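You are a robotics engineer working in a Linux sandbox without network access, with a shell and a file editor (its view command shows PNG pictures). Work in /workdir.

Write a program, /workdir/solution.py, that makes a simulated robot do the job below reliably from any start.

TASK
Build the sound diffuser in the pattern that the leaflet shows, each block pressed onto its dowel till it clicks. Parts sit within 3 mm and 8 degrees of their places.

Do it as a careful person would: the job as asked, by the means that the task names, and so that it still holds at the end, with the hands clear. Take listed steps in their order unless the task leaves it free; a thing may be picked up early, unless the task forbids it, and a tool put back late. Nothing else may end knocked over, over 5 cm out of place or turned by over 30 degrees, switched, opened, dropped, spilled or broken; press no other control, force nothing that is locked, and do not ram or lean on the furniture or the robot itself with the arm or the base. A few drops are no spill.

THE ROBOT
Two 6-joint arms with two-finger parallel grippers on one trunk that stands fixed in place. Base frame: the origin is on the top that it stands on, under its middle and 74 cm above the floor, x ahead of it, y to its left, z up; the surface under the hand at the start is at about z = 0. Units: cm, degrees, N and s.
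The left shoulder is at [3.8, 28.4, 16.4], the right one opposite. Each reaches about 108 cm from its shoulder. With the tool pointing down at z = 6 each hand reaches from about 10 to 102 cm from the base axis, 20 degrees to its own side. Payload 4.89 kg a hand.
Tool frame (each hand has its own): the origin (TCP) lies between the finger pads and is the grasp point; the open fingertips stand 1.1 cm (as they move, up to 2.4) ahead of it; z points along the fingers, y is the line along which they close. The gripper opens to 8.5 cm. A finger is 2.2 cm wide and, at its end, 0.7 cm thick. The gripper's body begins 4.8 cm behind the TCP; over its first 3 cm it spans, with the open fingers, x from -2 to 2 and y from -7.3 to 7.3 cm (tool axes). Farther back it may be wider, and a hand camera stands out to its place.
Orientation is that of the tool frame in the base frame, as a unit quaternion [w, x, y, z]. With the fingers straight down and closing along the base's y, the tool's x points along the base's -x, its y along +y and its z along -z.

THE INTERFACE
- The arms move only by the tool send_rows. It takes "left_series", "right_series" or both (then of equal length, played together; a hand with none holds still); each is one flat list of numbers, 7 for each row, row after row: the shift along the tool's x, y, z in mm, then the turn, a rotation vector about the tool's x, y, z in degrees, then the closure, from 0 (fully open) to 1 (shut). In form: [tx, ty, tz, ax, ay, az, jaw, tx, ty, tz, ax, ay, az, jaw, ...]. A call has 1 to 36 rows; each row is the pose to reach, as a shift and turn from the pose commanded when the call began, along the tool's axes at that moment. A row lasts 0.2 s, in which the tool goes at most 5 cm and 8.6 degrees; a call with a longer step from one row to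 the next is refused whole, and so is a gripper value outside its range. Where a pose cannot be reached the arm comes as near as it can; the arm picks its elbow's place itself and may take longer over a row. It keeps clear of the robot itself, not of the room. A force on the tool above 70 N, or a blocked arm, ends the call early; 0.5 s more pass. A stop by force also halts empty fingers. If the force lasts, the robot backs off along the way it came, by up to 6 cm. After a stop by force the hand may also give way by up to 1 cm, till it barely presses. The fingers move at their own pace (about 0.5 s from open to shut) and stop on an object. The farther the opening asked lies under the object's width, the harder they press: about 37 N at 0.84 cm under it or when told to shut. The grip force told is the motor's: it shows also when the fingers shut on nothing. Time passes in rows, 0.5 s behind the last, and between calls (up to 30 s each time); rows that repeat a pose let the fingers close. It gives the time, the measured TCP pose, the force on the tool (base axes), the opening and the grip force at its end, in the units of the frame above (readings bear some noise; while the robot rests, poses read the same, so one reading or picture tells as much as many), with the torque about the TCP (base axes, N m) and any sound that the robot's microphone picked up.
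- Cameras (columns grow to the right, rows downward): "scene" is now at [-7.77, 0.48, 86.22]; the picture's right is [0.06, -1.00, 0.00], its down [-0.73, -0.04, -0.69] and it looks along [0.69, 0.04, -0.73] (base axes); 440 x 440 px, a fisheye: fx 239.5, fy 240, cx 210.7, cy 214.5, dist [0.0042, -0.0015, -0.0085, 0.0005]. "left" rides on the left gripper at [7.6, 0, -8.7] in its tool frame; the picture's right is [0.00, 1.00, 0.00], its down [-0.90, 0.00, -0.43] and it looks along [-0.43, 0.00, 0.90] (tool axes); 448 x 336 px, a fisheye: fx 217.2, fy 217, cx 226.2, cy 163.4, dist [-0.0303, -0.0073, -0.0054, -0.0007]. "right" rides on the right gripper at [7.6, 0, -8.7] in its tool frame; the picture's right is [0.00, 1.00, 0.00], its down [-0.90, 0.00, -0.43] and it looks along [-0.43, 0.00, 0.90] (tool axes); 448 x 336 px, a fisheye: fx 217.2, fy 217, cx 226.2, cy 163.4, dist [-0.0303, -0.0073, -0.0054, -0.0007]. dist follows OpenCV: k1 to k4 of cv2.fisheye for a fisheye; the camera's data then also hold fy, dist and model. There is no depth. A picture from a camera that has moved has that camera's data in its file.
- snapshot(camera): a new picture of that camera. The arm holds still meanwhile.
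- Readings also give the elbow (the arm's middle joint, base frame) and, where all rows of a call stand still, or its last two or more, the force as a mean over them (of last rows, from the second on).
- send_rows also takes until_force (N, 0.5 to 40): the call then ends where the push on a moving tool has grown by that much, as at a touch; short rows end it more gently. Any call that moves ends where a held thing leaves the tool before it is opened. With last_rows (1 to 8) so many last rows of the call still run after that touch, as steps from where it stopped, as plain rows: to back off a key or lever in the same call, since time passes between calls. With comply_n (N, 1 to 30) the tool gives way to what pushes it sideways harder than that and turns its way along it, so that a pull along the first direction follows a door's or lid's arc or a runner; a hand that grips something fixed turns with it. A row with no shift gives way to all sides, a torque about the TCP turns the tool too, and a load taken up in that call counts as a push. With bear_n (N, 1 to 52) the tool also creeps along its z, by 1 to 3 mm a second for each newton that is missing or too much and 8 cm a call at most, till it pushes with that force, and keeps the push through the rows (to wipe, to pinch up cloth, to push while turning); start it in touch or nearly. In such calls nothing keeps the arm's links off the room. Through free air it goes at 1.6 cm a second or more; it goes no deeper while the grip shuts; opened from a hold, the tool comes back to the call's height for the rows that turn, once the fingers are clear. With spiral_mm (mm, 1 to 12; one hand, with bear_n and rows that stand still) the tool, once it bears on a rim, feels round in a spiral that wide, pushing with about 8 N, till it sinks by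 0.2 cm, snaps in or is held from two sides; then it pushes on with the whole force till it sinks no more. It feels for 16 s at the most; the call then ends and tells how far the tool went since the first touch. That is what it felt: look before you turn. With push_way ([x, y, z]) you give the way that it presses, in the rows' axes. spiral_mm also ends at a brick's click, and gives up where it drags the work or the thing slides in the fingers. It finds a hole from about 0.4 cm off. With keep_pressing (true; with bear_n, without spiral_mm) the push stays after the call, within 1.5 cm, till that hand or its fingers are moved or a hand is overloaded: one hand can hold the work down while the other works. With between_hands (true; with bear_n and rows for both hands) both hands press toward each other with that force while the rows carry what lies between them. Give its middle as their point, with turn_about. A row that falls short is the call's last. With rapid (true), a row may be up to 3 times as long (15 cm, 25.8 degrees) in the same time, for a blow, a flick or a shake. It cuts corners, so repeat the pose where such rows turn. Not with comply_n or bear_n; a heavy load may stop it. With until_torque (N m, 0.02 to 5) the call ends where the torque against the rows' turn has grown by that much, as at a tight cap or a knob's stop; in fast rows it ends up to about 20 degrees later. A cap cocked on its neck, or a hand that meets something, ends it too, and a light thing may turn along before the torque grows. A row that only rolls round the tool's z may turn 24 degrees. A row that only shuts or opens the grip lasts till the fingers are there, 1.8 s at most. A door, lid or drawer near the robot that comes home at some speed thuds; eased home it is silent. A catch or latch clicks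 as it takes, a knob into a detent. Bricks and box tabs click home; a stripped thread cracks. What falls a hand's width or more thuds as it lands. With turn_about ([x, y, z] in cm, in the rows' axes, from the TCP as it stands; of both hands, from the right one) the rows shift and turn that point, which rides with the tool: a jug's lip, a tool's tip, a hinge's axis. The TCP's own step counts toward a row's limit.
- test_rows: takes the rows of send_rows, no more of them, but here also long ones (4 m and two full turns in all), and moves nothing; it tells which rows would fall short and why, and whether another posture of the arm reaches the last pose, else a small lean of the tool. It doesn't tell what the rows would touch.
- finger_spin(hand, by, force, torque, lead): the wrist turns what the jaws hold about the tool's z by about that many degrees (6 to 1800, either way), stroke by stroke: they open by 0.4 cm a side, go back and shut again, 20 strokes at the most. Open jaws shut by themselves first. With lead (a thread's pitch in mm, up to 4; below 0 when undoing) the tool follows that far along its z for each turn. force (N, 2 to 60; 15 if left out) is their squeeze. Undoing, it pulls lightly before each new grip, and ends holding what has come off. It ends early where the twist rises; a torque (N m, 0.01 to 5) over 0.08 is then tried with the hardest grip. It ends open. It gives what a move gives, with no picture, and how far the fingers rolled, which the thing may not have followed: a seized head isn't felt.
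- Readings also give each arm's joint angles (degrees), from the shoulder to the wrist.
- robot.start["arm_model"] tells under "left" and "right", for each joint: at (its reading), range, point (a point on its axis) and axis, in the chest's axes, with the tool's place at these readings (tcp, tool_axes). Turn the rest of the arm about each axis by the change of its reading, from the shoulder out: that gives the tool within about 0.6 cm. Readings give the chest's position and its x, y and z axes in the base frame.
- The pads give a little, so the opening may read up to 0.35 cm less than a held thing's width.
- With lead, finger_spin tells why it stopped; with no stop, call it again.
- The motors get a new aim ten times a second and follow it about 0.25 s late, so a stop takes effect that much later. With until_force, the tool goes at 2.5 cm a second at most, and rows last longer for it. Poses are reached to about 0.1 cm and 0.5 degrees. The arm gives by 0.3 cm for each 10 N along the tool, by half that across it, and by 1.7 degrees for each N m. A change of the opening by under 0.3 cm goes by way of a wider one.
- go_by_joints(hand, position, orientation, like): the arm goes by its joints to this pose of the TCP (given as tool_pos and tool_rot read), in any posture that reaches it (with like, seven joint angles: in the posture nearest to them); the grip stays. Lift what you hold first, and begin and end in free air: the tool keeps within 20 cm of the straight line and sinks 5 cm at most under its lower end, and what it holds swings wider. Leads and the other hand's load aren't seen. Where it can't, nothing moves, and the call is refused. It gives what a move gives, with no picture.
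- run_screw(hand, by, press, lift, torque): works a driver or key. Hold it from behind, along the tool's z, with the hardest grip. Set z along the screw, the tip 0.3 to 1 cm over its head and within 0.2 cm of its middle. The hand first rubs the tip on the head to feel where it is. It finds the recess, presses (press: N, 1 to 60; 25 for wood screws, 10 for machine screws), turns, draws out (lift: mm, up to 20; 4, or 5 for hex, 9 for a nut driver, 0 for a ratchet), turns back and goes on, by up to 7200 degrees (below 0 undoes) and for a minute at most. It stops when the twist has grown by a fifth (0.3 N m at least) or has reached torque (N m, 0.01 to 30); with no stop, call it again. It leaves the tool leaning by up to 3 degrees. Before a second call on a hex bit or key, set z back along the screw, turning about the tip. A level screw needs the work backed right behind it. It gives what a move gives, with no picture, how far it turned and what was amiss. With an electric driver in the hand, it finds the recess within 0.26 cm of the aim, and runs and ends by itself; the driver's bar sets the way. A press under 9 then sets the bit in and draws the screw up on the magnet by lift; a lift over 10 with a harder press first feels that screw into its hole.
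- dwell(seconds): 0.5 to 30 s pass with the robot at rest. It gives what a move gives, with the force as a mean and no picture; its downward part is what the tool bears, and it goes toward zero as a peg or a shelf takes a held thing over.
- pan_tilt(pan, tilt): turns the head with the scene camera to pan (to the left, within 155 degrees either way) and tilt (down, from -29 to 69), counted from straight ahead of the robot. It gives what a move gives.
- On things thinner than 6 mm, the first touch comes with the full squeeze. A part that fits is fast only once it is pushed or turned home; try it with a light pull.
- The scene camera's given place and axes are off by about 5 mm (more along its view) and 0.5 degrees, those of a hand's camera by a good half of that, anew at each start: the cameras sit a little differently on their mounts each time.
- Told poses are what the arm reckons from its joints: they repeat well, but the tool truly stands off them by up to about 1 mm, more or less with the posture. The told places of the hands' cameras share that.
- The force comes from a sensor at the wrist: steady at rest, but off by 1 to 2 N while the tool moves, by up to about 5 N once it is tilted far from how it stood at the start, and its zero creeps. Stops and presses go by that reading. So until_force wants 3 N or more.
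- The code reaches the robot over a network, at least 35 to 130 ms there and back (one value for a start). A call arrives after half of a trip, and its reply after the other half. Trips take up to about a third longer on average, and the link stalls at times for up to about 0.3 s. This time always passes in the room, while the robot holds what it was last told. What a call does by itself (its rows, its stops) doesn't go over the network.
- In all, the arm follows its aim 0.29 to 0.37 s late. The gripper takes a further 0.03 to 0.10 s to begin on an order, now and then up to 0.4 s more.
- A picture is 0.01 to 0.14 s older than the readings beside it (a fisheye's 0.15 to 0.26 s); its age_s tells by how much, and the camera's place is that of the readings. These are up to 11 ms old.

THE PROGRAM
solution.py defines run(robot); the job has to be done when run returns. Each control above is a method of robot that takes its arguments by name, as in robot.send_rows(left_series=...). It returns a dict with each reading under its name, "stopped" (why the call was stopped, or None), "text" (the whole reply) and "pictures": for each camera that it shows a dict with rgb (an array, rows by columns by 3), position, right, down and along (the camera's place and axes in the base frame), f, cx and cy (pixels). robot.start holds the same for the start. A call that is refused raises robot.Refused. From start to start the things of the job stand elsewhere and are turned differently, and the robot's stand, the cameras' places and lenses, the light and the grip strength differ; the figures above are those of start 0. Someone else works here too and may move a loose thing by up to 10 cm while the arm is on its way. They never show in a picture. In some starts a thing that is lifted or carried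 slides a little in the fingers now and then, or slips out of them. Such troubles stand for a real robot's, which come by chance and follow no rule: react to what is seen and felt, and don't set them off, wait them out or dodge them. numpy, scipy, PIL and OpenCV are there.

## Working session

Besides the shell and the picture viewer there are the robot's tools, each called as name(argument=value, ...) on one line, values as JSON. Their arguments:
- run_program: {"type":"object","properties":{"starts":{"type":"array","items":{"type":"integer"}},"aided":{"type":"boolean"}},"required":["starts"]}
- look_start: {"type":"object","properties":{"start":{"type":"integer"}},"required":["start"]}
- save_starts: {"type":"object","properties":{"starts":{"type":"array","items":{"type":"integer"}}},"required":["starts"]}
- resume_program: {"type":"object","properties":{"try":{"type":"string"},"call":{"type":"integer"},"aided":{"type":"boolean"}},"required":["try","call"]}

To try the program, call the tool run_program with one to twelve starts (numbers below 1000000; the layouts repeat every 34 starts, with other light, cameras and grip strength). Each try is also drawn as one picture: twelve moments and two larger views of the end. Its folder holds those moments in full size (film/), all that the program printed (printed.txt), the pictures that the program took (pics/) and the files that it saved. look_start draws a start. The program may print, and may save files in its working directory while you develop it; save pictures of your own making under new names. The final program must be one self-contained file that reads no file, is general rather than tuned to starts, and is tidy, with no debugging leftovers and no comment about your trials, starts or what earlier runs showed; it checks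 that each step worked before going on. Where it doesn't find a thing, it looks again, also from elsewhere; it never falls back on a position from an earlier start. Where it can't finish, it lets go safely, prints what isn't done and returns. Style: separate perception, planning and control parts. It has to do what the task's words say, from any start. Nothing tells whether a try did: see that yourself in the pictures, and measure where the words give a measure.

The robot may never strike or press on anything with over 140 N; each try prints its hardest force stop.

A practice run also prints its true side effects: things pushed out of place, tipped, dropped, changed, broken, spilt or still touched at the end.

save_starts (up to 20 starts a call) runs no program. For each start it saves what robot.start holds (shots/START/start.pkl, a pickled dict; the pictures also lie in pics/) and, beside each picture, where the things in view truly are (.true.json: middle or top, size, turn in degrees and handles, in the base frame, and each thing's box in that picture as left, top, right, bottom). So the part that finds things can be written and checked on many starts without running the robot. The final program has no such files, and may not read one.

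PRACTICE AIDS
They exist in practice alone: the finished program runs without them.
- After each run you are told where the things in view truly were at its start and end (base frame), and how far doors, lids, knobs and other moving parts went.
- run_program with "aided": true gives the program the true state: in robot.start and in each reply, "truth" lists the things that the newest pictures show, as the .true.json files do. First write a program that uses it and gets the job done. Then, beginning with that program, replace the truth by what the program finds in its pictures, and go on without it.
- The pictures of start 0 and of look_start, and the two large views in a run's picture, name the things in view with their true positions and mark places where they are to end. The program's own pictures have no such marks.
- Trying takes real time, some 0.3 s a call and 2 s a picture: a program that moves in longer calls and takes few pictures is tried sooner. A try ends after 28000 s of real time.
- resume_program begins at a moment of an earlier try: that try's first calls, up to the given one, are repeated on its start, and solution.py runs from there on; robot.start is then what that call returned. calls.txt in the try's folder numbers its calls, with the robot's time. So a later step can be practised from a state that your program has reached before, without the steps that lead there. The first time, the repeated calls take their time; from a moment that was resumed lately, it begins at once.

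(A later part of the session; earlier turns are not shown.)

```bash
cd /workdir; cat parts/p4a_views.py
```

```text
# ======================================================================================
# Perception: pictures, colours and edges
# ======================================================================================
def soft(x, width):
    """A soft test for x > 0."""
    return 0.5 + 0.5 * np.tanh(x / (2 * width))


def tones(rgb):
    """Log ratios green / red and blue / green, and log brightness; shade changes only the last."""
    log = np.log(rgb + 4)
    return log[..., 1] - log[..., 0], log[..., 2] - log[..., 1], np.log(rgb.mean(-1) + 4)


LOOKS = {  # how much a pixel looks like each material, from its tones relative to those of the desk
    "cream": lambda u, v, l: soft(u - 0.36 * v - 0.012 * l - 0.013, 0.008) * soft(0.19 - np.abs(v + 0.04), 0.025) * soft(l + 0.9, 0.1),
    "orange": lambda u, v, l: soft(-u - 0.35 * v - 0.36, 0.04) * soft(-v - 0.05, 0.04) * soft(-u - 0.17, 0.03),
    "blue": lambda u, v, l: soft(u - 0.23, 0.04) * soft(v - 0.33, 0.05) * soft(0.3 - l, 0.1),
    "black": lambda u, v, l: soft(v + 0.5 * u - 0.25 * l - 0.33, 0.035) * soft(0.62 - u - v, 0.05) * soft(-0.25 - l, 0.1),
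    "desk": lambda u, v, l: soft(0.05 - np.abs(u - 0.3 * v), 0.01) * soft(0.14 - np.abs(v), 0.03) * soft(l + 1, 0.1),
    "board": lambda u, v, l: soft(0.3 * v - u - 0.045, 0.012) * soft(u + 0.2, 0.02) * soft(0.14 - np.abs(v), 0.03),
    "paper": lambda u, v, l: soft(u + v - 0.12, 0.03) * soft(0.45 - v, 0.03) * soft(l + 0.65, 0.12),
    "brass": lambda u, v, l: soft(u - v - 0.25, 0.05) * soft(u + 0.22, 0.04),
}
UNLIKE_ROBOT = ("cream", "orange")


class Lens:
    """What is learnt about one camera: how it sits on its mount, and the desk's hue in its pictures."""

    def __init__(self):
        self.error = np.zeros(6)  # shift (cm) and turn (radians), in the camera's axes
        self.hue = (-0.19, -0.34)

    def learn_hue(self, views):
        if not views:
            return
        spots = grid(np.arange(8, 70, 1.5), np.arange(-50, 50, 1.5), [0])
        u, v, _ = tones(np.concatenate([view.sample(view.smooth, spots)[view.sees(spots)] for view in views]))
        wood = (u > -0.42) & (u < -0.03) & (v > -0.55) & (v < -0.15)
        desk = wood & (np.abs(u - np.percentile(u[wood], 68)) < 0.03)
        self.hue = (float(np.median(u[desk])), float(np.median(v[desk])))


FAR = 255


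class View:
    """One fisheye picture, with the places where the robot itself is in the way."""

    def __init__(self, picture, lens, robot_spheres):
        self.lens = lens
        self.rgb = np.asarray(picture["rgb"], np.float32)
        self.smooth = cv2.GaussianBlur(self.rgb, (0, 0), 0.8)
        self._position = np.array(picture["position"], float)
        self._axes = np.array([picture["right"], picture["down"], picture["along"]], float)
        self._focal = np.array([picture["f"], picture.get("fy", picture["f"])])
        self._middle = np.array([picture["cx"], picture["cy"]])
        self._dist = np.array(picture["dist"], float)
        self._mounted, self._looks = (None,), {}
        self._reach = self._clear_reach(robot_spheres)

    def _mount(self):
        error = self.lens.error
        if self._mounted[0] is not error:
            axes = Rotation.from_rotvec(error[3:]).as_matrix().T @ self._axes
            self._mounted = error, self._position + error[:3] @ self._axes, axes
        return self._mounted

    @property
    def eye(self):
        return self._mount()[1]

    @property
    def axes(self):
        return self._mount()[2]

    def project(self, points):
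        q = (points - self.eye) @ self.axes.T
        radius = np.hypot(q[..., 0], q[..., 1]) + 1e-9
        angle = np.arctan2(radius, q[..., 2])
        a, k = np.minimum(angle, 1.4) ** 2, self._dist
        bent = angle * (1 + a * (k[0] + a * (k[1] + a * (k[2] + a * k[3]))))
        return q[..., :2] * (bent / radius)[..., None] * self._focal + self._middle

    def _clear_reach(self, spheres):
        """For each pixel, how far it sees before the robot is in the way: FAR if it isn't, 0 outside the lens circle."""
        reach, lens = np.full(self.rgb.shape[:2], FAR, np.uint8), np.zeros(self.rgb.shape[:2], np.uint8)
        cv2.circle(lens, tuple(int(c) for c in self._middle), int(0.96 * self._focal[0]), 1, -1)
        lens[[0, 1, -2, -1]], lens[:, [0, 1, -2, -1]] = 0, 0
        offsets = spheres[:, :3] - self.eye
        distance = np.linalg.norm(offsets, axis=1)
        ahead = (distance > 1.3 * spheres[:, 3]) & (offsets @ self.axes[2] > 0.1 * distance)
        sizes = 1.1 * self._focal[0] * np.arcsin(spheres[ahead, 3] / distance[ahead]) + 2
        discs = np.column_stack([(distance - spheres[:, 3])[ahead], self.project(spheres[ahead, :3]), sizes]).astype(int)
        for near, column, row, size in sorted(discs.tolist(), reverse=True):
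            cv2.circle(reach, (column, row), size, near, -1)
        return reach * lens

    @staticmethod
    def lookup(image, pixels, how=cv2.INTER_LINEAR):
        flat = pixels.reshape(-1, 2).astype(np.float32)
        padded = np.concatenate([flat, np.zeros((1024 - len(flat) % 1024, 2), np.float32)]).reshape(-1, 1024, 2)
        values = cv2.remap(image, padded, None, how).reshape((-1,) + image.shape[2:])
        return values[:len(flat)].reshape(pixels.shape[:-1] + image.shape[2:])

    def sample(self, image, points):
        return self.lookup(image, self.project(points))

    def sees(self, points, screens=(), pixels=None, before_robot=False):
        """Whether each point is in sight; one with the robot behind it counts only if that is asked for."""
        reach = self.lookup(self._reach, self.project(points) if pixels is None else pixels, cv2.INTER_NEAREST)
        seen = reach > np.linalg.norm(points - self.eye, axis=-1) if before_robot else reach == FAR
        for box in screens:
            seen &= ~box.hides(self.eye, points, 0.15)
        return seen

    def relative_tones(self):
        u, v, l = tones(self.smooth)
        u, v = u - self.lens.hue[0], v - self.lens.hue[1]
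        wood = (self._reach == FAR) & (u > -0.2) & (u < 0.05) & (np.abs(v) < 0.12)
        level = np.percentile((l - 3 * np.minimum(u, 0))[wood], 55) if wood.sum() > 2000 else 4.9
        return u, v, l - np.float32(level)

    def _brighter_than_around(self, blur, window):
        green = self.rgb[..., 1]
        around = cv2.medianBlur(green.astype(np.uint8), int(window) | 1)
        return np.log(cv2.GaussianBlur(green, (0, 0), blur) + 10) - np.log(around + np.float32(10))

    def looks(self, material):
        """Picture of how much each pixel looks like a material, from 0 to 1."""
        key = material, self.lens.hue
        if key not in self._looks:
            if material == "dowel":
                likeness = np.clip(self._brighter_than_around(1.2, 15) / 0.35, 0, 1)
            else:
                likeness = LOOKS[material](*self.relative_tones())
            if material == "cream":
                glare = soft(self.smooth[..., 0] - 248, 2) * soft(self.smooth[..., 1] - 228, 4)
                window = np.clip(2.8 * WIDTH * self._focal[0] / max(self.eye[2] - 3, 1), 21, 201)
                likeness = np.maximum(likeness, glare) * (0.25 + 0.75 * soft(self._brighter_than_around(1.2, window) - 0.14, 0.03))
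            self._looks[key] = likeness.astype(np.float32)
        return self._looks[key]


def agreement(views, material, points, screens=(), doubt=0.5):
    """How much points look like a material, as a mean over the views that see them; and in how many views."""
    total, count = np.zeros(points.shape[:-1]), np.zeros(points.shape[:-1])
    for view in views:
        pixels = view.project(points)
        rays = unit(points - view.eye)
        weight = view.sees(points, screens, pixels) * np.clip(-2.5 * rays[..., 2] - 0.9, 0.05, 1)
        total += weight * view.lookup(view.looks(material), pixels)
        count += weight
    return total / (count + doubt), count


def best_views(views, point, screens, most):
    """The nearest views that show a point."""
    around = point + 1.5 * CORNERS
    seeing = [view for view in views if view.sees(around, screens).mean() > 0.4]
    return sorted(seeing, key=lambda view: np.linalg.norm(view.eye - point))[:most]


def screens_between(screens, eye, centre, radius):
    """Those of the screens that stand near the line of sight."""
    line = eye + np.linspace(0, 1, 24)[:, None] * (centre - eye)
    return [box for box in screens if box.distance(line).min() < radius]


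@dataclass
class Outline:
    """Points on the edges of a rigid thing, each with the normals of the two faces that meet there."""
    points: np.ndarray
    first: np.ndarray
    second: np.ndarray

    @staticmethod
    def of_box(box, spacing, top_only=False):
        rows = []
        for along in range(2 if top_only else 3):
            a, b = (1 - along, 2) if along < 2 else (0, 1)
            n = max(2, int(round(2 * box.half[along] / spacing)))
            for s, t, share in grid([-1, 1], [1] if top_only else [-1, 1], (np.arange(n) + 0.5) / n):
                first, second = s * np.eye(3)[a], t * np.eye(3)[b]
                rows.append(((first + second + 0.9 * (2 * share - 1) * np.eye(3)[along]) * box.half, first, second))
        points, first, second = (np.array(column) for column in zip(*rows))
        return Outline(apply(box.T, points), first @ box.T[:3, :3].T, second @ box.T[:3, :3].T)

    @staticmethod
    def of_dowel(cell):
        out = compass(12)
        return Outline((*PITCH * cell_offset(cell), DOWEL_EDGE) + DOWEL_RADIUS * out, out, np.tile(Z, (len(out), 1)))

    def sight(self, T, eye):
        """Points, lines of sight, the way across each edge, and the two face normals, for one pose or many."""
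        back = np.swapaxes(T[..., :3, :3], -1, -2)
        points, first, second = self.points @ back + T[..., None, :3, 3], self.first @ back, self.second @ back
        rays = unit(points - eye)
        facing = -(rays * first).sum(-1), -(rays * second).sum(-1)
        across = unit(facing[0][..., None] * second - facing[1][..., None] * first)
        return points, across, (first, second), facing


@functools.lru_cache(maxsize=None)
def block_outline(colour, spacing):
    return Outline.of_box(Box(np.eye(4), np.subtract(block_size(colour), 2 * EDGE_INSET)), spacing)


def counted_faces(colour, normals, facing):
    """Faces that show their colour: the pale blocks differ from the desk only where lit from above."""
    return [(f > 0) & ((n[..., 2] > 0.7) | (colour != "cream")) for n, f in zip(normals, facing)]


def silhouette_score(views, colour, poses, screens):
    """For each pose, by how much more the inside of a block's outline has its colour than the outside."""
    outline = block_outline(colour, 2.3)
    total, count = np.zeros(len(poses)), np.zeros(len(poses))
    for view in views:
        points, across, normals, facing = outline.sight(poses, view.eye)
        first, second = counted_faces(colour, normals, facing)
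        which, edge = np.nonzero(first ^ second)
        points, outward = points[which, edge], across[which, edge] * np.where(first[which, edge], 0.55, -0.55)[:, None]
        near = screens_between(screens, view.eye, poses[0, :3, 3], 7)
        seen = view.sees(points, near, before_robot=colour in UNLIKE_ROBOT)
        looks = view.looks(colour)
        step = view.sample(looks, points - outward) - 0.8 * view.sample(looks, points + outward)
        total += np.bincount(which, seen * step, len(poses))
        count += np.bincount(which, seen, len(poses))
    return total / (count + 3)


def match_edges(view, outline, T, reach, screens, colour):
    """Looks across each visible edge for the step in the picture; gives points, ways across, offsets and trust."""
    points, across, normals, facing = outline.sight(T, view.eye)
    most, least = np.maximum(*facing), np.minimum(*facing)
    rim = least < 0
    usable = (most > 0.12) & (rim | (least > 0.2))
    if colour == "dowel":
        usable &= facing[0] < 0.15
    usable[usable] = view.sees(points[usable], screens, before_robot=colour != "black")
    points, rim = points[usable], rim[usable]
    across = across[usable] * np.where(facing[0] > facing[1], 1, -1)[usable, None]
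    pixel = np.linalg.norm(points - view.eye, axis=1) / 217
    if not len(points):
        return points, across, pixel, pixel, pixel
    n = int(np.ceil(2 * max(reach / pixel.mean(), 1.5))) + 4
    steps = np.arange(-n, n + 1) / 2
    pixels = view.project(points[:, None] + (steps * pixel[:, None])[..., None] * across[:, None])
    rgb = view.lookup(view.smooth, pixels)
    mean = ndimage.uniform_filter1d(rgb, 9, axis=1) + 12
    change = (rgb[:, 3:] - rgb[:, :-3]) / (mean[:, 3:] + mean[:, :-3]) * 2
    light = change.mean(-1)
    plain = np.linalg.norm(rgb[:, 3:] - rgb[:, :-3], axis=-1)
    strength = np.sqrt(light ** 2 + 3 * ((change - light[..., None]) ** 2).sum(-1))
    middles = (steps[3:] + steps[:-3]) / 2
    merit = strength / (strength + 0.12) * np.exp(-0.5 * (middles / (0.4 * n)) ** 2)
    if colour == "dowel":
        merit *= light < 0
    elif colour in ("orange", "blue", "black"):
        looks = view.lookup(view.looks(colour), pixels)
        inner = ndimage.shift(looks, (0, 3), order=0, mode="nearest")[:, :-3]
        outer = ndimage.shift(looks, (0, -3), order=0, mode="nearest")[:, 3:]
        merit *= 0.25 + inner * np.where(rim[:, None], 1 - 0.7 * outer, outer)
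    peak = np.zeros_like(plain, bool)
    peak[:, 1:-1] = (plain[:, 1:-1] >= plain[:, :-2]) & (plain[:, 1:-1] > plain[:, 2:])
    best = np.clip((merit * peak).argmax(1), 1, len(middles) - 2)
    rows = np.arange(len(points))
    before, at, after = (plain[rows, best + k] for k in (-1, 0, 1))
    fine = np.clip(0.5 * (after - before) / np.maximum(2 * at - before - after, 1e-6), -1, 1)
    offset = (middles[best] + fine / 2) * pixel
    found = (merit * peak)[rows, best] > 0
    return points, across, offset, found * soft(strength[rows, best] - 0.045, 0.012) * soft(at - 4, 1), pixel


@dataclass
class Fit:
    T: np.ndarray
    support: float  # share of the visible edge points that lie on an edge in the pictures
    count: int


def fit_pose(views, parts, T, freedom, reaches, screens=()):
    """Moves a model till its edges lie on those in the pictures.

    parts lists (outline, colour); freedom says how far the pose may stray along (cm) and about (degrees) its own
    axes; screens is a list of boxes or gives one for a pose.
    """
    spread = np.concatenate([freedom[:3], np.radians(freedom[3:])])
    start, support, count = T, 0.0, 0
    radius = max(np.linalg.norm(outline.points, axis=1).max() for outline, _ in parts) + 1
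    for reach in reaches:
        boxes = screens(T) if callable(screens) else screens
        rows = []
        for view in views:
            near = screens_between(boxes, view.eye, T[:3, 3], radius)
            for outline, colour in parts:
                points, across, offset, trust, pixel = match_edges(view, outline, T, reach, near, colour)
                levers = np.cross(points - T[:3, 3], across)
                rows.append(np.column_stack([across @ T[:3, :3], levers @ T[:3, :3], offset, trust, pixel]))
        rows = np.concatenate(rows) if rows else np.zeros((0, 1))
        if len(rows) < 6:
            return Fit(T, 0.0, len(rows))
        J, (offset, trust, pixel) = rows[:, :-3], rows[:, -3:].T
        D = inverse(start) @ T
        strayed = np.concatenate([D[:3, 3], np.radians(rotvec(D[:3, :3]))])
        step = np.zeros(6)
        for scale in (0.6, 0.35, 0.2, 0.2):
            misfit = (offset - J @ step) / np.maximum(scale * reach, 0.6 * pixel)
            weight = trust / (1 + misfit ** 2) / (0.04 + 0.8 * pixel) ** 2
            step = np.linalg.solve(J.T @ (weight[:, None] * J) + np.diag(spread ** -2.0),
                                   J.T @ (weight * offset) - strayed / spread ** 2)
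        T = T @ pose(Rotation.from_rotvec(step[3:]).as_matrix(), step[:3])
        support, count = float(np.mean(trust * (np.abs(offset - J @ step) < 0.05 + 0.7 * pixel))), len(rows)
    return Fit(T, support, count)
```

```bash
cd /workdir; cat parts/p4b_finders.py
```

```text
# ======================================================================================
# Perception: finding the things
# ======================================================================================
FLAT = (30, 30, 1e-3, 1e-3, 1e-3, 30)  # freedom of a thing that stands flat on the desk
LOOSE = (3, 3, 2, 25, 25, 25)
MOUNT_SPREAD = np.array([0.3, 0.3, 0.5, 0.005, 0.005, 0.005])  # how far a hand camera may sit off its told place


def plane(xs, ys, z):
    return grid(xs, ys, [z]).reshape(len(xs), len(ys), 3)


def frame_parts(world):
    parts = [(Outline.of_box(Box(pose(p=(0, 0, RIM_TOP / 2)), FRAME_SIZE), 1.2, top_only=True), None)]
    for colour in COLOURS:
        boxes = [Box(seat(cell, c), block_size(c)) for cell, c in world.placed.items() if c == colour]
        if boxes:
            parts.append((join([Outline.of_box(box, 0.7, top_only=True) for box in boxes]), colour))
    free = [Outline.of_dowel(cell) for cell in CELLS if cell not in world.placed]
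    return parts + ([(join(free), "dowel")] if free else [])


def join(outlines):
    return Outline(*(np.concatenate([getattr(o, name) for o in outlines]) for name in ("points", "first", "second")))


class Shrunk(Box):
    """A box that doesn't hide its own edges."""

    def hides(self, eye, points, grow=0.0):
        return super().hides(eye, points + 0.35 * unit(eye - points), -0.03)


def fit_frame(views, world, T, reaches, others=()):
    def screens(frame):
        return [Shrunk(box.T, 2 * box.half) for box in world.placed_boxes(frame)] + world.loose + list(others)

    return fit_pose(views, frame_parts(world), T, FLAT, reaches, screens)


def calibrate_lenses(views, world):
    """Finds how the cameras sit from pictures of the bare frame; gives the frame's pose, or None if they disagree."""
    marks = np.concatenate([[(*PITCH * cell_offset(cell), DOWEL_EDGE) for cell in CELLS],
                            CORNERS[1::2] * FRAME_SIZE * (0.5, 0.5, 1)])
    sightings = []
    for view in views:
        if view.sees(apply(world.frame, marks)).mean() > 0.7:
            fit = max((fit_pose([view], frame_parts(world), world.frame @ pose(p=start), (3, 3, 1.5, 1.5, 1.5, 10),
                                (0.6, 0.45, 0.3, 0.2, 0.15)) for start in (0 * X, *0.6 * compass(6))), key=lambda fit: fit.support)
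            seen = marks[view.sees(apply(fit.T, marks))]
            if fit.support > 0.6:
                sightings.append((view, seen, view.project(apply(fit.T, seen))))
    lenses = list(dict.fromkeys(view.lens for view in views))
    if any(sum(view.lens is lens for view, _, _ in sightings) < 2 for lens in lenses):
        return None

    def misfits(unknowns):
        for lens, error in zip(lenses, unknowns[3:].reshape(-1, 6)):
            lens.error = error * MOUNT_SPREAD
        frame = world.frame @ flat_pose(*unknowns[:3])
        pixels = [(view.project(apply(frame, seen)) - found).ravel() for view, seen, found in sightings]
        return np.concatenate([np.concatenate(pixels) / 0.7, unknowns[3:]])

    best = least_squares(misfits, np.zeros(3 + 6 * len(lenses)), loss="soft_l1").x
    if np.sqrt(np.mean(misfits(best) ** 2)) < 1.5:
        return world.frame @ flat_pose(*best[:3])
    misfits(0 * best)
    return None


def track_frame(view, world, others=()):
    """The frame's pose from one picture, or None where it isn't about where it was."""
    fit = fit_frame([view], world, world.frame, (0.6, 0.45, 0.3, 0.2, 0.15), others)
    rivals = [fit_frame([view], world, fit.T @ pose(p=PITCH * way), (0.15,), others).support for way in compass(4)]
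    return fit.T if fit.count > 40 and fit.support > max(0.5, *rivals) and gap(fit.T, world.frame)[0] < 1.5 else None


def search_frame(views, world, xs=(5, 62), ys=(-42, 42)):
    """Finds the frame by its dowels and the blocks that already sit on it."""
    step = 0.3
    xs, ys = np.arange(xs[0] - 10, xs[1] + 10, step), np.arange(ys[0] - 10, ys[1] + 10, step)
    maps = {None: ndimage.gaussian_filter(ndimage.maximum_filter(
        agreement(views, "dowel", plane(xs, ys, DOWEL_EDGE))[0], 2), 0.7)}
    maps[None] -= ndimage.uniform_filter(maps[None], 9)
    for colour in set(world.placed.values()):
        top = agreement(views, colour, plane(xs, ys, PLATE_TOP + HEIGHTS[colour]))[0]
        maps[colour] = ndimage.uniform_filter(top, 15) - 0.5 * ndimage.uniform_filter(top, 25)
    border, found = int(10 / step), []
    for yaw in np.arange(0, 360 if world.placed else 180, 2.0):
        score = 0
        for cell in CELLS:
            i, j = border + np.round(turn(Z, yaw)[:2, :2] @ cell_offset(cell) * PITCH / step).astype(int)
            score = score + maps[world.placed.get(cell)][i:i + len(xs) - 2 * border, j:j + len(ys) - 2 * border]
        i, j = np.unravel_index(score.argmax(), score.shape)
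        found.append((score[i, j], xs[border + i], ys[border + j], yaw))
    best = max(found)
    reverse = [max(trial for trial in found if 90 < abs(trial[3] - best[3]) < 270)] if world.placed else []
    poses = [flat_pose(*trial[1:]) for trial in (best, *reverse)]
    fit = max((fit_frame(best_views(views, T[:3, 3] + 3 * Z, [], 8), world, T, (0.6, 0.5, 0.4, 0.3)) for T in poses),
              key=lambda fit: fit.support)
    if not world.placed and hanger_lead(views, fit.T, world.loose) < 0:
        fit.T = fit.T @ flat_pose(0, 0, 180)
    return fit


def hanger_lead(views, frame, screens):
    """By how much more the frame's +y side shows the brass hanger than its other side."""
    spots = apply(HANGER.T, grid([-1.7, -1, 1, 1.7], [-0.7, 0, 0.7], [0.5]))
    sides = [agreement(views, "brass", apply(frame @ flat_pose(0, 0, yaw), spots), screens)[0].mean() for yaw in (0, 180)]
    return sides[0] - sides[1]


def sheet_pose(x, y, yaw):
    return flat_pose(x, y, yaw - 90) @ pose(turn(X, SHEET_SLOPE))


def search_sheet(views):
    """Finds the leaflet: white within its margins, dark at the chart, and no paper round it."""
    width, length = SHEET_SIZE
    side, rising = width / 2, np.linspace(1, length - 1, 8)
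    white = np.concatenate([grid([-side + 0.8, side - 0.8], rising, [0]), grid(np.linspace(-19, 19, 9), [0.7, 13.6], [0])])
    dark = np.concatenate([grid([-side - 1.2, side + 1.2], rising[:4], [0]), grid(np.linspace(-19, 19, 9), [-1.2], [0]),
                           grid(CHART_AT[0] + np.array([-4, 0, 4]), CHART_AT[1] + np.array([-3, 0, 3]), [0])])
    best = np.array([55.0, 0.0, 0.0])
    for steps, counts in (((1.5, 1.5, 5), (10, 26, 3)), ((0.4, 0.4, 1), (4, 4, 4))):
        trials = best + grid(*[step * np.arange(-n, n + 1) for step, n in zip(steps, counts)])
        poses = np.array([sheet_pose(0, 0, yaw) for yaw in np.unique(trials[:, 2])])
        turned = poses[np.unique(trials[:, 2], return_inverse=True)[1], :3, :3]
        points = np.concatenate([white, dark]) @ np.swapaxes(turned, 1, 2) + (trials * (1, 1, 0))[:, None]
        paper = agreement(views, "paper", points)[0]
        score = paper[:, :len(white)].mean(1) - paper[:, len(white):].mean(1)
        best = trials[score.argmax()]
    return sheet_pose(*best) if score.max() > 0.2 else None


def read_chart(view, sheet, screens):
    """The pattern from the leaflet's view from above, or None where this picture leaves a doubt."""
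    middles = np.array([(*CHART_PITCH * cell_offset(cell), 0) for cell in CELLS])
    half = CHART_PITCH * np.array([2, 1.5]) + 0.6
    border = np.concatenate([grid(np.linspace(-0.9, 0.9, 8) * half[0], [-half[1], half[1]], [0]),
                             grid([-half[0], half[0]], np.linspace(-0.9, 0.9, 6) * half[1], [0])])
    outward = 0.4 * np.sign(border) * np.isclose(np.abs(border), (*half, 1))
    places = grid(CHART_AT[0] + np.arange(-1.6, 1.7, 0.15), CHART_AT[1] + np.arange(-1.6, 1.7, 0.15), [0])[:, None]

    def colours(points):
        return view.sample(view.smooth, apply(sheet, points))

    contrast = tones(colours(places + border + outward))[2] - tones(colours(places + border - outward))[2]
    place = places[np.minimum(contrast, 1).mean(1).argmax()]
    patches = place + middles[:, None] + grid([-0.5, 0, 0.5], [-0.5, 0, 0.5], [0])
    if np.minimum(contrast, 1).mean(1).max() < 0.6 or view.sees(apply(sheet, patches), screens).mean(1).min() < 1:
        return None
    paper = np.median(colours(place + border + 1.5 * outward), 0)
    u, v, l = (a - b for a, b in zip(tones(np.median(colours(patches), 1)), tones(paper)))
    names = np.where(u < -0.3, "orange", np.where(u + v > 0.3, "blue", np.where(l > np.median(l[np.abs(u) < 0.15]), "cream", "black")))
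    if any((names == colour).sum() != EACH for colour in COLOURS) or l[names == "cream"].min() < l[names == "black"].max() + 0.2:
        return None
    hanger = grid([-0.8, 0.8], half[1] + np.array([0.5, 1.1]), [0])
    for way in (1, -1):
        if tones(colours(place + way * hanger))[1].mean() < tones(paper)[1] - 0.25:
            return dict(zip(CELLS, (str(name) for name in names[::way])))
    return None


def search_desk(views):
    """y of the desk's right and left edges."""
    ys = np.arange(-90, 90, 0.5)
    wood = np.median(agreement(views, "desk", plane(np.arange(10, 70, 1.5), ys, 0), doubt=0.05)[0], 0)
    rise, span = np.correlate(wood, np.repeat([-1, 1], 12), "same"), int(DESK_WIDTH / 0.5)
    right = ys[(rise[:-span] - rise[span:]).argmax()]
    return right, right + DESK_WIDTH


def search_boards(views, world):
    xs, ys = np.arange(0, 75, 0.5), np.arange(-75, 75, 0.5)
    points = plane(xs, ys, BOARD_SIZE[2])
    evidence = agreement(views, "board", points)[0] - agreement(views, "desk", points)[0]
    evidence[(world.frame_boxes()[0].distance(points) < 0.5) | (points[..., 1] < world.desk[0])] = -0.5
    local, boards = plane(np.arange(-24, 24.1, 0.5), np.arange(-24, 24.1, 0.5), 0), []
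    for _ in range(2):
        found = []
        for yaw in np.arange(-90, 90, 3.0):
            kernel = Box(flat_pose(0, 0, yaw), (*BOARD_SIZE[:2], 9)).distance(local) < 0
            score = cv2.filter2D(evidence, -1, kernel / kernel.sum(), borderType=cv2.BORDER_CONSTANT)
            i, j = np.unravel_index(score.argmax(), score.shape)
            found.append((score[i, j], xs[i], ys[j], yaw))
        if max(found)[0] > 0.15:
            boards.append(Box(flat_pose(*max(found)[1:], BOARD_SIZE[2] / 2), BOARD_SIZE))
            evidence[boards[-1].distance(points) < 1] = -0.5
    return boards


@functools.lru_cache(maxsize=None)
def resting_turns(colour):
    """Ways in which a block may stand, lie or lean."""
    turns = [turn(Z, yaw) for yaw in range(0, 90, 10)]
    turns += [turn(Z, way) @ turn(X, 18) @ turn(Z, yaw) for way in range(0, 360, 45) for yaw in range(0, 90, 22)]
    turns += [turn(Z, yaw) @ turn(X, pitch) @ turn(Z, roll) for yaw in range(0, 180, 12)
              for pitch, roll in ((90, 0), (90, 18), (90, -18), (74, 0), (106, 0), (56, 0), (124, 0))]
    return np.array(turns)


def settled(block, world):
    """A fitted pose made level, and set on the desk or a board, where it nearly is so."""
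    R = block.T[:3, :3]
    up = R[:, np.abs(R[2]).argmax()]
    up = up * np.sign(up[2])
    if angle_between(up, Z) > 3.5:
        return block.T
    T = pose(turn_onto(up, Z) @ R, block.centre)
    lowest = Box(T, 2 * block.half).corners()[:, 2].min()
    floor = BOARD_SIZE[2] if world.board_edge(block.centre) < 0.5 else 0.0
    return shifted(T, (floor - lowest) * Z) if abs(floor - lowest) < 0.45 else T


def steadiness(colour, T, supports):
    """1 for a pose in which a block is borne on all sides, less where it would hover, fall over or sink in."""
    outline = apply(T, block_outline(colour, 1.1).points)
    gaps = np.min([outline[:, 2]] + [box.distance(outline) for box in supports], axis=0)
    borne = (outline[gaps < 0.55] - T[:3, 3]) @ compass(8).T
    if gaps.min() < -0.7:
        return 0.72 if gaps.min() > -1.2 else 0.4
    return 1.0 if borne.max(0, initial=-9).min() > -0.3 else 0.72


def block_fill(views, colour, T, screens):
    """Share of a block's visible faces that has its colour, and how much of them is seen."""
    normals = np.repeat(np.concatenate([np.eye(3), -np.eye(3)]), 8, axis=0)
    spots = np.where(normals != 0, normals, np.tile(0.6 * CORNERS, (6, 1))) * np.array(block_size(colour)) / 2
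    points, normals = apply(T, spots), normals @ T[:3, :3].T
    total, seen, whole = 0.0, 1e-3, 1e-2
    for view in views:
        facing = -(unit(points - view.eye) * normals).sum(-1)
        weight = counted_faces(colour, [normals], [facing - 0.2])[0] * facing
        whole += weight.sum()
        weight = weight * view.sees(points, screens, before_robot=colour in UNLIKE_ROBOT)
        total, seen = total + weight @ view.sample(view.looks(colour), points), seen + weight.sum()
    return total / seen, seen / whole


def fit_block(views, colour, T, screens, reaches=(1.0, 0.7, 0.5, 0.35, 0.25), spacing=1.1, freedom=LOOSE):
    fit = fit_pose(views, [(block_outline(colour, spacing), colour)], T, freedom, reaches, screens)
    fit.support *= min(1.0, block_fill(views, colour, fit.T, screens)[0] / 0.6) * min(1.0, fit.count / 16)
    if colour == "cream":
        fit.support *= np.clip(silhouette_score(views, colour, fit.T[None], screens)[0] / 0.3, 0, 1)
    return fit


def likeliest(fits, colour, supports):
    return max(fits, key=lambda fit: fit.support * steadiness(colour, fit.T, supports))


def refit_block(views, colour, T, screens, supports):
    """Fits a block from a pose that is nearly right; the squat ones may rest on another face than was thought."""
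    turns = [np.eye(3)] + ([turn(X, 90), turn(Y, 90)] if abs(HEIGHTS[colour] - WIDTH) < 2 else [])
    reaches, plumb = (0.8, 0.6, 0.4, 0.3, 0.25), np.abs(T[2, :3]) > 0.99999
    fits = [fit_block(views, colour, T @ pose(R), screens, reaches, 0.7) for R in turns]
    fits[0].support += 0.02
    if plumb.any():  # one that rested level most likely still does
        fits.append(fit_block(views, colour, T, screens, reaches, 0.7, np.where([*plumb, *~plumb], 0.2, LOOSE)))
        fits[-1].support += 0.06
    return likeliest(fits, colour, supports)


def locate_block(views, colour, point, screens, supports):
    """The best pose for a block of this colour round a point."""
    turns = resting_turns(colour)
    rise = np.abs(turns[:, 2]) @ (np.array(block_size(colour)) / 2)
    floor = max(0.0, point[2] - 3.6)
    poses = np.tile(np.eye(4), (len(turns), 1, 1))
    poses[:, :3, :3], poses[:, :2, 3], poses[:, 2, 3] = turns, point[:2], rise + floor + 0.4
    for step, keep in ((1.3, 40), (0.6, 14), (0.3, 6)):
        moves = np.concatenate([grid([-step, 0, step], [-step, 0, step], [0]), grid([0], [0], [-0.5, 0.6])])
        trials = np.repeat(poses[:, None], len(moves), 1)
        trials[..., :3, 3] += moves
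        scores = silhouette_score(views[:5], colour, trials.reshape(-1, 4, 4), screens).reshape(len(poses), -1)
        order = np.argsort(-scores.max(1))[:keep]
        poses = trials[order, scores.argmax(1)[order]]
        if scores.max() < 0.12:
            return Fit(poses[0], 0.0, 0)
    if colour == "cream":
        upright = [flat_pose(*xy, yaw, floor + 2) for xy in (poses[0, :2, 3], point[:2]) for yaw in (0, 30, 60)]
        poses = np.concatenate([poses[:4], upright])
    fit = likeliest([fit_block(views, colour, T, screens) for T in poses], colour, supports)
    return refit_block(views, colour, fit.T, screens, supports) if fit.support > 0.2 else fit


def could_rest(block, world, screens):
    """Whether a block may truly be there: on the desk or on something, and inside nothing."""
    things = screens + world.frame_boxes() + world.leaflet_boxes()[1:]
    core, lowest = apply(block.T, 0.5 * CORNERS * block.half), block.corners()[:, 2].min()
    outline = apply(block.T, block_outline(block.colour, 1.1).points)
    borne = lowest < BOARD_SIZE[2] + 0.9 or any(box.distance(outline).min() < 0.7 for box in things)
    return (borne and lowest > -0.9 and world.on_desk(block.centre, -0.5)
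            and all(box.distance(core).min() > 0 for box in things))


def colour_peaks(views, world, colour, region):
    """Places where the views agree on a block's colour, best first."""
    xs, ys = (np.arange(*span, 0.75) for span in region)
    layers = [(xs, ys, 3.5)]
    if world.frame is not None:
        over_frame = [axis[np.abs(axis - middle) < 15] for axis, middle in zip((xs, ys), world.frame[:2, 3])]
        tallest = max((HEIGHTS[placed] for placed in world.placed.values()), default=1.2)
        layers += [(*over_frame, z) for z in np.arange(6, tallest + 6, 2.5) if min(map(len, over_frame))]
    peaks = []
    for layer in layers:
        points = plane(*layer)
        filled = agreement(views, colour, points, world.leaflet_boxes()[:1])[0]
        score = ndimage.uniform_filter(filled, 4) - (0.7 * ndimage.uniform_filter(filled, 14) if colour == "cream" else 0)
        score = ndimage.gaussian_filter(score, 1.2) * world.on_desk(points, 0.5)
        for box in world.screens() + world.leaflet_boxes()[1:]:
            score[box.distance(points) < 0.8] = 0
        high = (score == ndimage.maximum_filter(score, 5)) & (score > (0.1 if colour == "cream" else 0.3))
        peaks += [(value - 0.01 * point[2], *point) for value, point in zip(score[high], points[high])]
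    return [np.array(peak[1:]) for peak in sorted(peaks, reverse=True)]


def search_blocks(views, world, colour, fixtures, region=((3, 80), (-76, 76))):
    """Blocks of one colour besides those that the world knows, best first; fixtures are the robot's fixed spheres."""
    def clear_of_robot(point):
        return (np.linalg.norm(fixtures[:, :3] - point, axis=1) > fixtures[:, 3] + 1.5).all()

    found = []
    for point in list(filter(clear_of_robot, colour_peaks(views, world, colour, region)))[:9]:
        screens = world.screens() + found
        near = best_views(views, point, screens, 7)
        if near and all(block.distance(point) > 0.8 for block in found):
            supports = screens + world.boards + world.frame_boxes()
            fit = locate_block(near, colour, point, screens, supports)
            block = Block(colour, fit.T, fit.support * steadiness(colour, fit.T, supports) * min(1, 0.4 + 0.3 * len(near)), near)
            if fit.support > 0.42 and clear_of_robot(block.centre) and could_rest(block, world, screens):
                block.T = settled(block, world)
                if block.T[2, 2] < 0:
                    block.turn_ends()
                found.append(block)
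    return sorted(found, key=lambda block: -block.support)


def shows_edges(view, block, screens):
    """Whether a picture shows a block's edges at its place, whatever the shade does to its colour."""
    fit = fit_pose([view], [(block_outline(block.colour, 0.7), block.colour)], block.T, LOOSE, (0.5, 0.3, 0.25), screens)
    return fit.count >= 24 and fit.support > 0.8 and gap(fit.T, block.T)[0] < 0.5


def seems_gone(view, block, screens):
    """Whether a picture shows the block's place well, but not the block."""
    fill, seen = block_fill([view], block.colour, block.T, screens)
    if seen < 0.7 or np.linalg.norm(view.eye - block.centre) > 36 or angle_between(view.eye - block.centre, Z) > 50:
        return False
    fit = fit_block([view], block.colour, block.T, screens, (0.7, 0.5, 0.3))
    misfit = fit.count >= 16 and (fit.support < 0.3 or gap(fit.T, block.T)[0] > 1.3)
    return (fill < 0.2 or misfit) and not shows_edges(view, block, screens)


def hole_contrast(view, block, end, screens):
    """By how much the middle of an end face (+1 or -1) is darker than the ring round it; None if not seen well."""
    face = block.T @ pose(p=(0, 0, end * block.half[2]))
    ring = compass(12)
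    middles = grid(np.arange(-0.3, 0.31, 0.1), np.arange(-0.3, 0.31, 0.1), [0])[:, None]
    to_eye = view.eye - face[:3, 3]
    if (angle_between(to_eye, end * face[:3, 2]) > 58 or np.linalg.norm(to_eye) > 27
            or not view.sees(apply(face, ring), screens).all()):
        return None
    light = np.log(view.smooth.mean(-1) + 4)
    inner, outer = (view.sample(light, apply(face, middles + radius * ring)) for radius in (0.22, 0.85))
    return float((np.percentile(outer, 20, axis=1) - inner.mean(1)).max())


def fit_held(view, colour, T):
    """Fits the block in the fingers, where it can only slide along the pads or swing about the line between them."""
    def fit_from(start, swing, reaches):
        return fit_pose([view], [(block_outline(colour, 0.35), colour)], start, (0.6, 0.06, 0.6, 0.6, swing, 0.6), reaches)

    best = fit_from(T, 0.6, (0.35, 0.25, 0.15, 0.1))
    for swing, pitches, lead in ((0.6, [0], 0.02), (6, [-14, 0, 14], 0.1)):
        if best.support < 0.8:
            fits = [fit_from(T @ pose(turn(Y, pitch), (x, 0, z)), swing, (0.8, 0.6, 0.4, 0.25, 0.15, 0.1))
                    for x, z, pitch in grid([-0.7, 0, 0.7], [-1.2, -0.4, 0.4], pitches)]
            rivals = [fit for fit in fits if fit.support > best.support + lead and fit.count > 0.7 * best.count
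                      and gap(fit.T, T)[0] < 2.2]
            best = max(rivals, key=lambda fit: fit.support, default=best)
    return best
```

```bash
cd /workdir; sed -n 1,290p parts/p5_planning.py
```

```text
# ======================================================================================
# Planning
# ======================================================================================
TRAVEL_HEIGHT = 15.0  # fingers and loads travel above the tallest block
TRAVEL_MARGIN = 2.0
GRASP_MARGIN = 0.25
SELF_MARGIN = 0.6  # the robot keeps about this far from itself
ARM_GAP = 1.5  # between one arm and the way of the other
MOST_TILT = 62.0  # of the tool from straight down
RELEASE_OPENING = 5.6
MOST_MOVES = 3  # of a block that is only set aside
MOST_DRAGS = 6
RESTING = (np.eye(3), turn(Y, 90), turn(Y, -90), turn(Y, 180))  # standing, lying either way, on its head
PARKED = ((-5, 60, 55, 90, 0), (-10, 35, 25, 90, 0))  # joints 2 to 6
RAISED = (10, 30, 40, 90, 0)  # the wrist is high up, and well off the axis of the first joint
UPRIGHT = (-10, 25, 15, 90, 0)  # slim enough to turn past the mast
DETOURS = ((0, 85, 85, 90), (-30, 90, 60, 90))  # joints 2 to 5: clear of the arm's own foot, and clear of the mast
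NO_SPHERES = np.zeros((0, 4))


def other(side):
    return next(name for name in SIDES if name != side)


def tilt(R):
    """Degrees by which the fingers lean from straight down."""
    return angle_between(R[:3, 2], -Z)


def backed(T, by):
    return shifted(T, -by * T[:3, 2])


def lowest_tip(R):
    """The lowest point of the shut fingertips in the tool frame, when the tool is turned by R."""
    return np.array([*(-np.sign(np.round(R[2, :2], 1)) * (1.1, 0.6)), tip_lead(0)])


def centred(grasp):
    """The same grasp, with the block's axes chosen so that the fingers close along its y."""
    return flat_pose(0, 0, 90 - 90 * round(heading(grasp[:3, 1]) / 90)) @ grasp


def load_spheres(colour, grasp, radius=0.0):
    """Spheres along the edges of a held block, in the tool frame."""
    points = apply(inverse(grasp), block_outline(colour, 1.5).points)
    return np.column_stack([points, np.full(len(points), radius)])


@functools.lru_cache(maxsize=None)
def grasps(colour):
    """(cost, tool pose in the block's axes) for each way to hold a block, with the fingers closing along its y."""
    block, found = Box(np.eye(4), block_size(colour)), []
    for pitch in (0, 180, *(sign * a for a in (15, 32, 45, 58, 75, 90, 105, 122, 135, 148, 165) for sign in (1, -1))):
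        R = turn(Y, pitch) @ DOWN
        side, _, end = np.sign(np.round(-R[:, 2], 3))
        endwise = abs(R[2, 2]) > 0.9
        holds = ((0, 1.8, 0), (0.3, 0.95, 0)) if endwise else ((0, 2.3, 0), (0.2, 1.5, 0), (0.2, 2.3, 0.7), (0.4, 1.5, 0.7))
        for cost, inset, aside in holds + (((0.5, 0.85, 0), (0.6, 0.85, 0.7)) if colour == "cream" else ()):
            pinch = np.array([side * aside, 0, end * max(block.half[2] - inset, 0)])
            grasp = backed(pose(R, pinch), tip_lead(WIDTH) - 1.0)
            palm = moved_spheres(grasp, gripper_spheres(WIDTH)[1])
            if (block.distance(palm[:, :3]) - palm[:, 3]).min() > 0.15 and not any(np.allclose(grasp, g) for _, g in found):
                found.append((cost, grasp))
    return found


def onward_grasp(colour, R):
    """A plain grasp for taking a block on towards its dowel, when it rests turned by R."""
    options = [flat_pose(0, 0, spin) @ grasp for _, grasp in grasps(colour) for spin in (0, 180)]
    return min((grasp for grasp in options if tilt(R @ grasp[:3, :3]) < 46), key=lambda grasp: tilt(grasp) - R[2] @ grasp[:3, 0])


@dataclass
class Move:
    """A route to a pose in free air, from where the hand looks and then goes on to its goal."""
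    side: str
    legs: list
    goal: np.ndarray = None
    opening: float = None
    block: Block = None
    cell: tuple = None
    slide: np.ndarray = None  # by how much the block is dragged, where it can't be grasped

    @property
    def ready(self):
        return self.legs[-1][-1]


class Planner:
    def __init__(self, arms, hands, world):
        self.arms, self.hands, self.world = arms, hands, world
        self.failures = []  # (side, tool pose) that didn't work out
        self.hold_yaw = True  # till it is known what stands near the shoulders
        self.wanted = NO_SPHERES  # the room for which blocks are being moved aside
        self.drags = 0  # since a block last clicked home

    # ---- collisions

    def joints(self, side):
        return self.arms[side].inverse(self.hands[side].T)[0][0]

    def body_spheres(self, side):
        return self.arms[side].spheres(self.hands[side].T, self.hands[side].opening)[0]

    def fixtures(self, bulk=0.0):
        return np.concatenate([grown(MAST, bulk / 2)] + [grown(arm.foot, bulk) for arm in self.arms.values()])

    def load(self, side):
        hand = self.hands[side]
        return load_spheres(hand.block.colour, hand.grasp) if hand.block else NO_SPHERES

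    def free_yaws(self, side):
        """The span through which the first joint turns without sweeping a block away with the shoulder housing."""
        yaws = np.arange(-170.0, 171)
        now = self.joints(side)[0]
        if self.hold_yaw:
            return now - 1, now + 1
        ball, room = self.arms[side].shoulder_ball(yaws), np.full(len(yaws), 9.0)
        for box in self.world.loose + self.world.placed_boxes():
            room = np.minimum(room, box.distance(ball) - SHOULDER_RADIUS)
        blocked = yaws[(room < min(0.4, np.interp(now, yaws, room) - 0.05)) & (np.abs(yaws - now) > 0.5)]
        return blocked[blocked < now].max(initial=yaws[0]), blocked[blocked > now].min(initial=yaws[-1])

    def clearance(self, side, poses, opening, load=NO_SPHERES, margin=0.0, but=None, beside=NO_SPHERES):
        """For each tool pose, the room that is left beyond the margin; below 0 it collides or is out of reach."""
        poses = np.reshape(poses, (-1, 4, 4))
        arm = self.arms[side]
        q, spare = arm.inverse(poses)
        low, high = self.free_yaws(side)
        result = np.full(len(poses), -9.0)
        reached = (spare > 1.5) & (q[:, 0] > low) & (q[:, 0] < high)
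        if not reached.any():
            return result
        housing, upper, fore, wrist = arm.links(q[reached])
        pads, rest = gripper_spheres(round(opening, 1))
        hand = moved_spheres(poses[reached], grown(np.concatenate([pads, grown(rest, 0.2), load]), margin))
        links = grown(np.concatenate([upper[:, 1:], fore, wrist], 1), 0.3)
        moving = np.concatenate([hand, links], 1)
        room = np.minimum((hand[..., 2] - hand[..., 3]).min(1), 3.0)
        index, spheres = np.repeat(np.arange(len(moving)), moving.shape[1]), moving.reshape(-1, 4)
        for box in [block for block in self.world.loose if block is not but] + self.world.standing_boxes():
            reach = np.abs(box.T[:3, :3]) @ box.half + 3
            near = np.flatnonzero(spheres[:, 2] - spheres[:, 3] < box.centre[2] + reach[2])
            near = near[(np.abs(spheres[near, :2] - box.centre[:2]) < reach[:2] + spheres[near, 3:]).all(1)]
            np.minimum.at(room, index[near], box.distance(spheres[near, :3]) - spheres[near, 3])
        bare = moved_spheres(poses[reached], np.concatenate([pads, rest]))
        ends = np.concatenate([bare, wrist, moved_spheres(poses[reached], load)], 1)
        outer = np.concatenate([ends, fore], 1)
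        gaps = [sphere_gap(outer, self.fixtures(FOOT_BULK)), sphere_gap(ends, np.concatenate([housing, upper[:, :7]], 1)),
                sphere_gap(bare, fore) + 0.5, sphere_gap(upper, MAST) + 3.5]
        if len(beside):
            gaps.append(sphere_gap(np.concatenate([outer, upper, housing], 1), beside))
        result[reached] = np.minimum(room, np.min(gaps, axis=0) - SELF_MARGIN)
        return result

    def effort(self, side, poses):
        """Cost of taking a hand to each pose: far joint travel, joints near their limits, reaching across or back, past failures."""
        poses = np.reshape(poses, (-1, 4, 4))
        q, spare = self.arms[side].inverse(poses)
        cost = (np.abs(q - self.joints(side)).max(1) / 250 + 0.04 * np.maximum(20 - spare, 0)
                + 0.03 * np.maximum(-SIDES[side] * poses[:, 1, 3], 0) + 0.1 * np.maximum(q[:, 0] - 75, 0))
        return cost + 0.8 * self.failed(poses, [side])

    def failed(self, poses, sides=SIDES):
        """How often a pose like each of these didn't work out."""
        count = np.zeros(len(poses))
        for side, T in self.failures:
            alike = (poses[:, :3, :3] * T[:3, :3]).sum((1, 2)) > 2.75
            count += alike & (np.linalg.norm(poses[:, :3, 3] - T[:3, 3], axis=1) < 3) & (side in sides)
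        return count

    # ---- routes

    def swing(self, side, A, B):
        """Poses on the way from A to B by the joints, with an even climb."""
        arm = self.arms[side]
        start, end = arm.inverse([A, B])[0]
        share = np.linspace(0, 1, 2 + int(max(np.abs(end - start).max() / 6, np.abs(end - start)[:3].max() / 2)))[1:]
        poses = arm.forward(start + share[:, None] * (end - start))
        poses[:, 2, 3] = A[2, 3] + share * (B[2, 3] - A[2, 3])
        poses[-1] = B
        return poses

    def ways_out(self, side, T):
        """Ways in which a hand may rise: straight up, back along the fingers, away from its shoulder or towards it."""
        away = unit((T[:3, 3] - self.arms[side].base) * (1, 1, 0))
        return [way for way in unit([Z, Z - T[:3, 2], -T[:3, 2], Z + 0.4 * away, Z + away, Z - away]) if way[2] > 0.3]

    def route(self, side, goal, beside=NO_SPHERES):
        """Legs that take a hand up, across and down to a pose; None if there are none."""
        hand, arm, load = self.hands[side], self.arms[side], self.load(side)
        carried = np.concatenate([*gripper_spheres(round(hand.opening, 1)), load])

        def room(poses):
            return self.clearance(side, poses, hand.opening, load, TRAVEL_MARGIN, beside=beside).min()

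        def raised(poses, height):
            poses = np.array(poses)
            spheres = moved_spheres(poses, carried)
            poses[..., 2, 3] += np.maximum(height - (spheres[..., 2] - spheres[..., 3]).min(-1), 0)
            return poses

        def above(T, height, least):
            tops = [shifted(T, (raised(T, height) - T)[2, 3] * way / way[2]) for way in self.ways_out(side, T)]
            return next((top for top in tops if room(straight(T, top)) >= least), None)

        present = room(hand.T)
        distance, angle = gap(hand.T, goal)
        if distance < 5 and angle < 20 and room(straight(hand.T, goal)) >= min(0.0, present - 0.05):
            return [straight(hand.T, goal)]
        ways = [(height, detour) for detour in (None, *DETOURS) for height in (TRAVEL_HEIGHT, 22, 30, 36)]
        for give, (height, detour) in itertools.product((0.05, 0.5) if present < 0 else (0.05,), ways):
            tightest = min(0.0, present - give)
            stops = [above(hand.T, height, tightest), above(goal, height, 0.0)]
            if any(stop is None for stop in stops):
                continue
            if detour:
                stops[1:1] = arm.forward(np.array([(yaw, *detour, roll) for yaw, *_, roll in arm.inverse(stops)[0]]))
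            legs = [list(raised(self.swing(side, A, B), height)) for A, B in zip(stops, stops[1:])]
            rooms = self.clearance(side, np.concatenate(legs), hand.opening, load, TRAVEL_MARGIN, beside=beside)
            if rooms[2:].min(initial=rooms[-1]) >= 0 and rooms.min() >= tightest:
                return [straight(hand.T, stops[0]), *legs, straight(stops[-1], goal)]
        return None

    def free_pose(self, side, poses, opening, load=NO_SPHERES):
        """The first of the poses that has the room needed for travel."""
        room = self.clearance(side, poses, opening, load, TRAVEL_MARGIN)
        return poses[int(np.argmax(room > 0.05))] if room.max() > 0.05 else None

    def unfolding(self, side, q):
        """Joint angles that take an arm which is stretched out or bent another way up, round and to its rest."""
        planned, spare = self.arms[side].inverse(self.hands[side].T)
        if np.abs(planned[0] - q).max() < 10 and spare[0] > 15 and q[0] < 60:
            return []
        stops = [q]
        if q[4] < 20:  # the wrist has to flip over
            stops += [(q[0], *RAISED[:2], *q[3:]), (q[0], *RAISED)]
        if q[0] >= 60:  # the shoulder housing passes behind the foot on the way round
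            stops += [(q[0], *UPRIGHT), (25, *UPRIGHT)]
        stops = np.array([*stops, (stops[-1][0], *PARKED[0])])
        return [step for a, b in zip(stops, stops[1:]) for step in np.linspace(a, b, 1 + int(np.ceil(np.abs(b - a).max() / 40)))[1:]]

    def is_parked(self, side):
        yaw, *rest = self.joints(side)
        return yaw < 20 and any(np.abs(np.subtract(rest, shape)).max() < 3 for shape in PARKED)

    def parking(self, side, needed=NO_SPHERES, alone=False):
        """A route to a raised rest that keeps off the spheres which the other arm needs; or as if there were no other arm."""
        arm = self.arms[side]
        yaws = [self.joints(side)[0], *np.arange(-75.0, 91, 15)]
        options = sorted((abs(yaw + 15) / 50 + k, (yaw, *shape)) for yaw in yaws for k, shape in enumerate(PARKED))
        poses = arm.forward(np.array([q for _, q in options]))
        for T in poses[self.clearance(side, poses, self.hands[side].opening, margin=TRAVEL_MARGIN) > 0]:
            if not len(needed) or sphere_gap(arm.spheres(T, FULL_OPENING)[0], needed) > ARM_GAP + 1:
                legs = self.route(side, T, beside=NO_SPHERES if alone else self.body_spheres(other(side)))
                if legs:
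                    return legs
        return None

    def swept(self, move):
        """Spheres that the arm fills in a move."""
        poses = np.concatenate(move.legs + ([] if move.goal is None else [straight(move.ready, move.goal)]))
        poses = np.concatenate([poses[::3], [move.ready], poses[-1:]])
        load = moved_spheres(poses, self.load(move.side))
        return np.concatenate([self.arms[move.side].spheres(poses, FULL_OPENING), load], 1).reshape(-1, 4)

    # ---- where to look from

    def viewpoint(self, point, distance, way=Z, spread=20, sides=SIDES, unlike=(), but=None):
        """A move to where a hand's camera sees a point, if it can be from the given way and unlike the given views."""
        onto = turn_onto(Z, way)
        ways = [(0, unit(way))] + [(0.45 * k, onto @ turn(axis, k * spread) @ Z) for k in (1, 2) for axis in compass(8)]
        screens = [box for box in self.world.screens(but) if box.distance(point) > 0]
        costs, poses = [], []
        for cost, out in ways:
            eye = point + distance * out
            hidden = any(box.hides(eye, point + 0.5 * CORNERS, 0.3).any() for box in screens)
            if angle_between(out, Z) < 60 and not hidden:
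                for roll in range(0, 360, 45):
                    R = turn_onto(Z, out) @ turn(Z, roll) @ DOWN @ turn(Y, 15)
                    costs.append(cost + sum(1.2 * max(0, 1 - angle_between(view.eye - point, out) / 35)
                                            + 0.8 * max(0, 1 - angle_between(view.axes[0], R[:, 1]) / 110) for view in unlike))
                    poses.append(pose(R, eye - R @ CAMERA_AT))
        trials = [(cost + 0.3 * self.is_parked(side), side, T) for side in sides if poses and not self.hands[other(side)].block
                  for cost, T, room in zip(costs + self.effort(side, poses), poses, self.clearance(
                      side, poses, self.hands[side].opening, self.load(side), TRAVEL_MARGIN)) if room > 0]
        tries = 0
        for _, side, T in sorted(trials, key=lambda trial: trial[0]):
            arm = self.arms[side]
```

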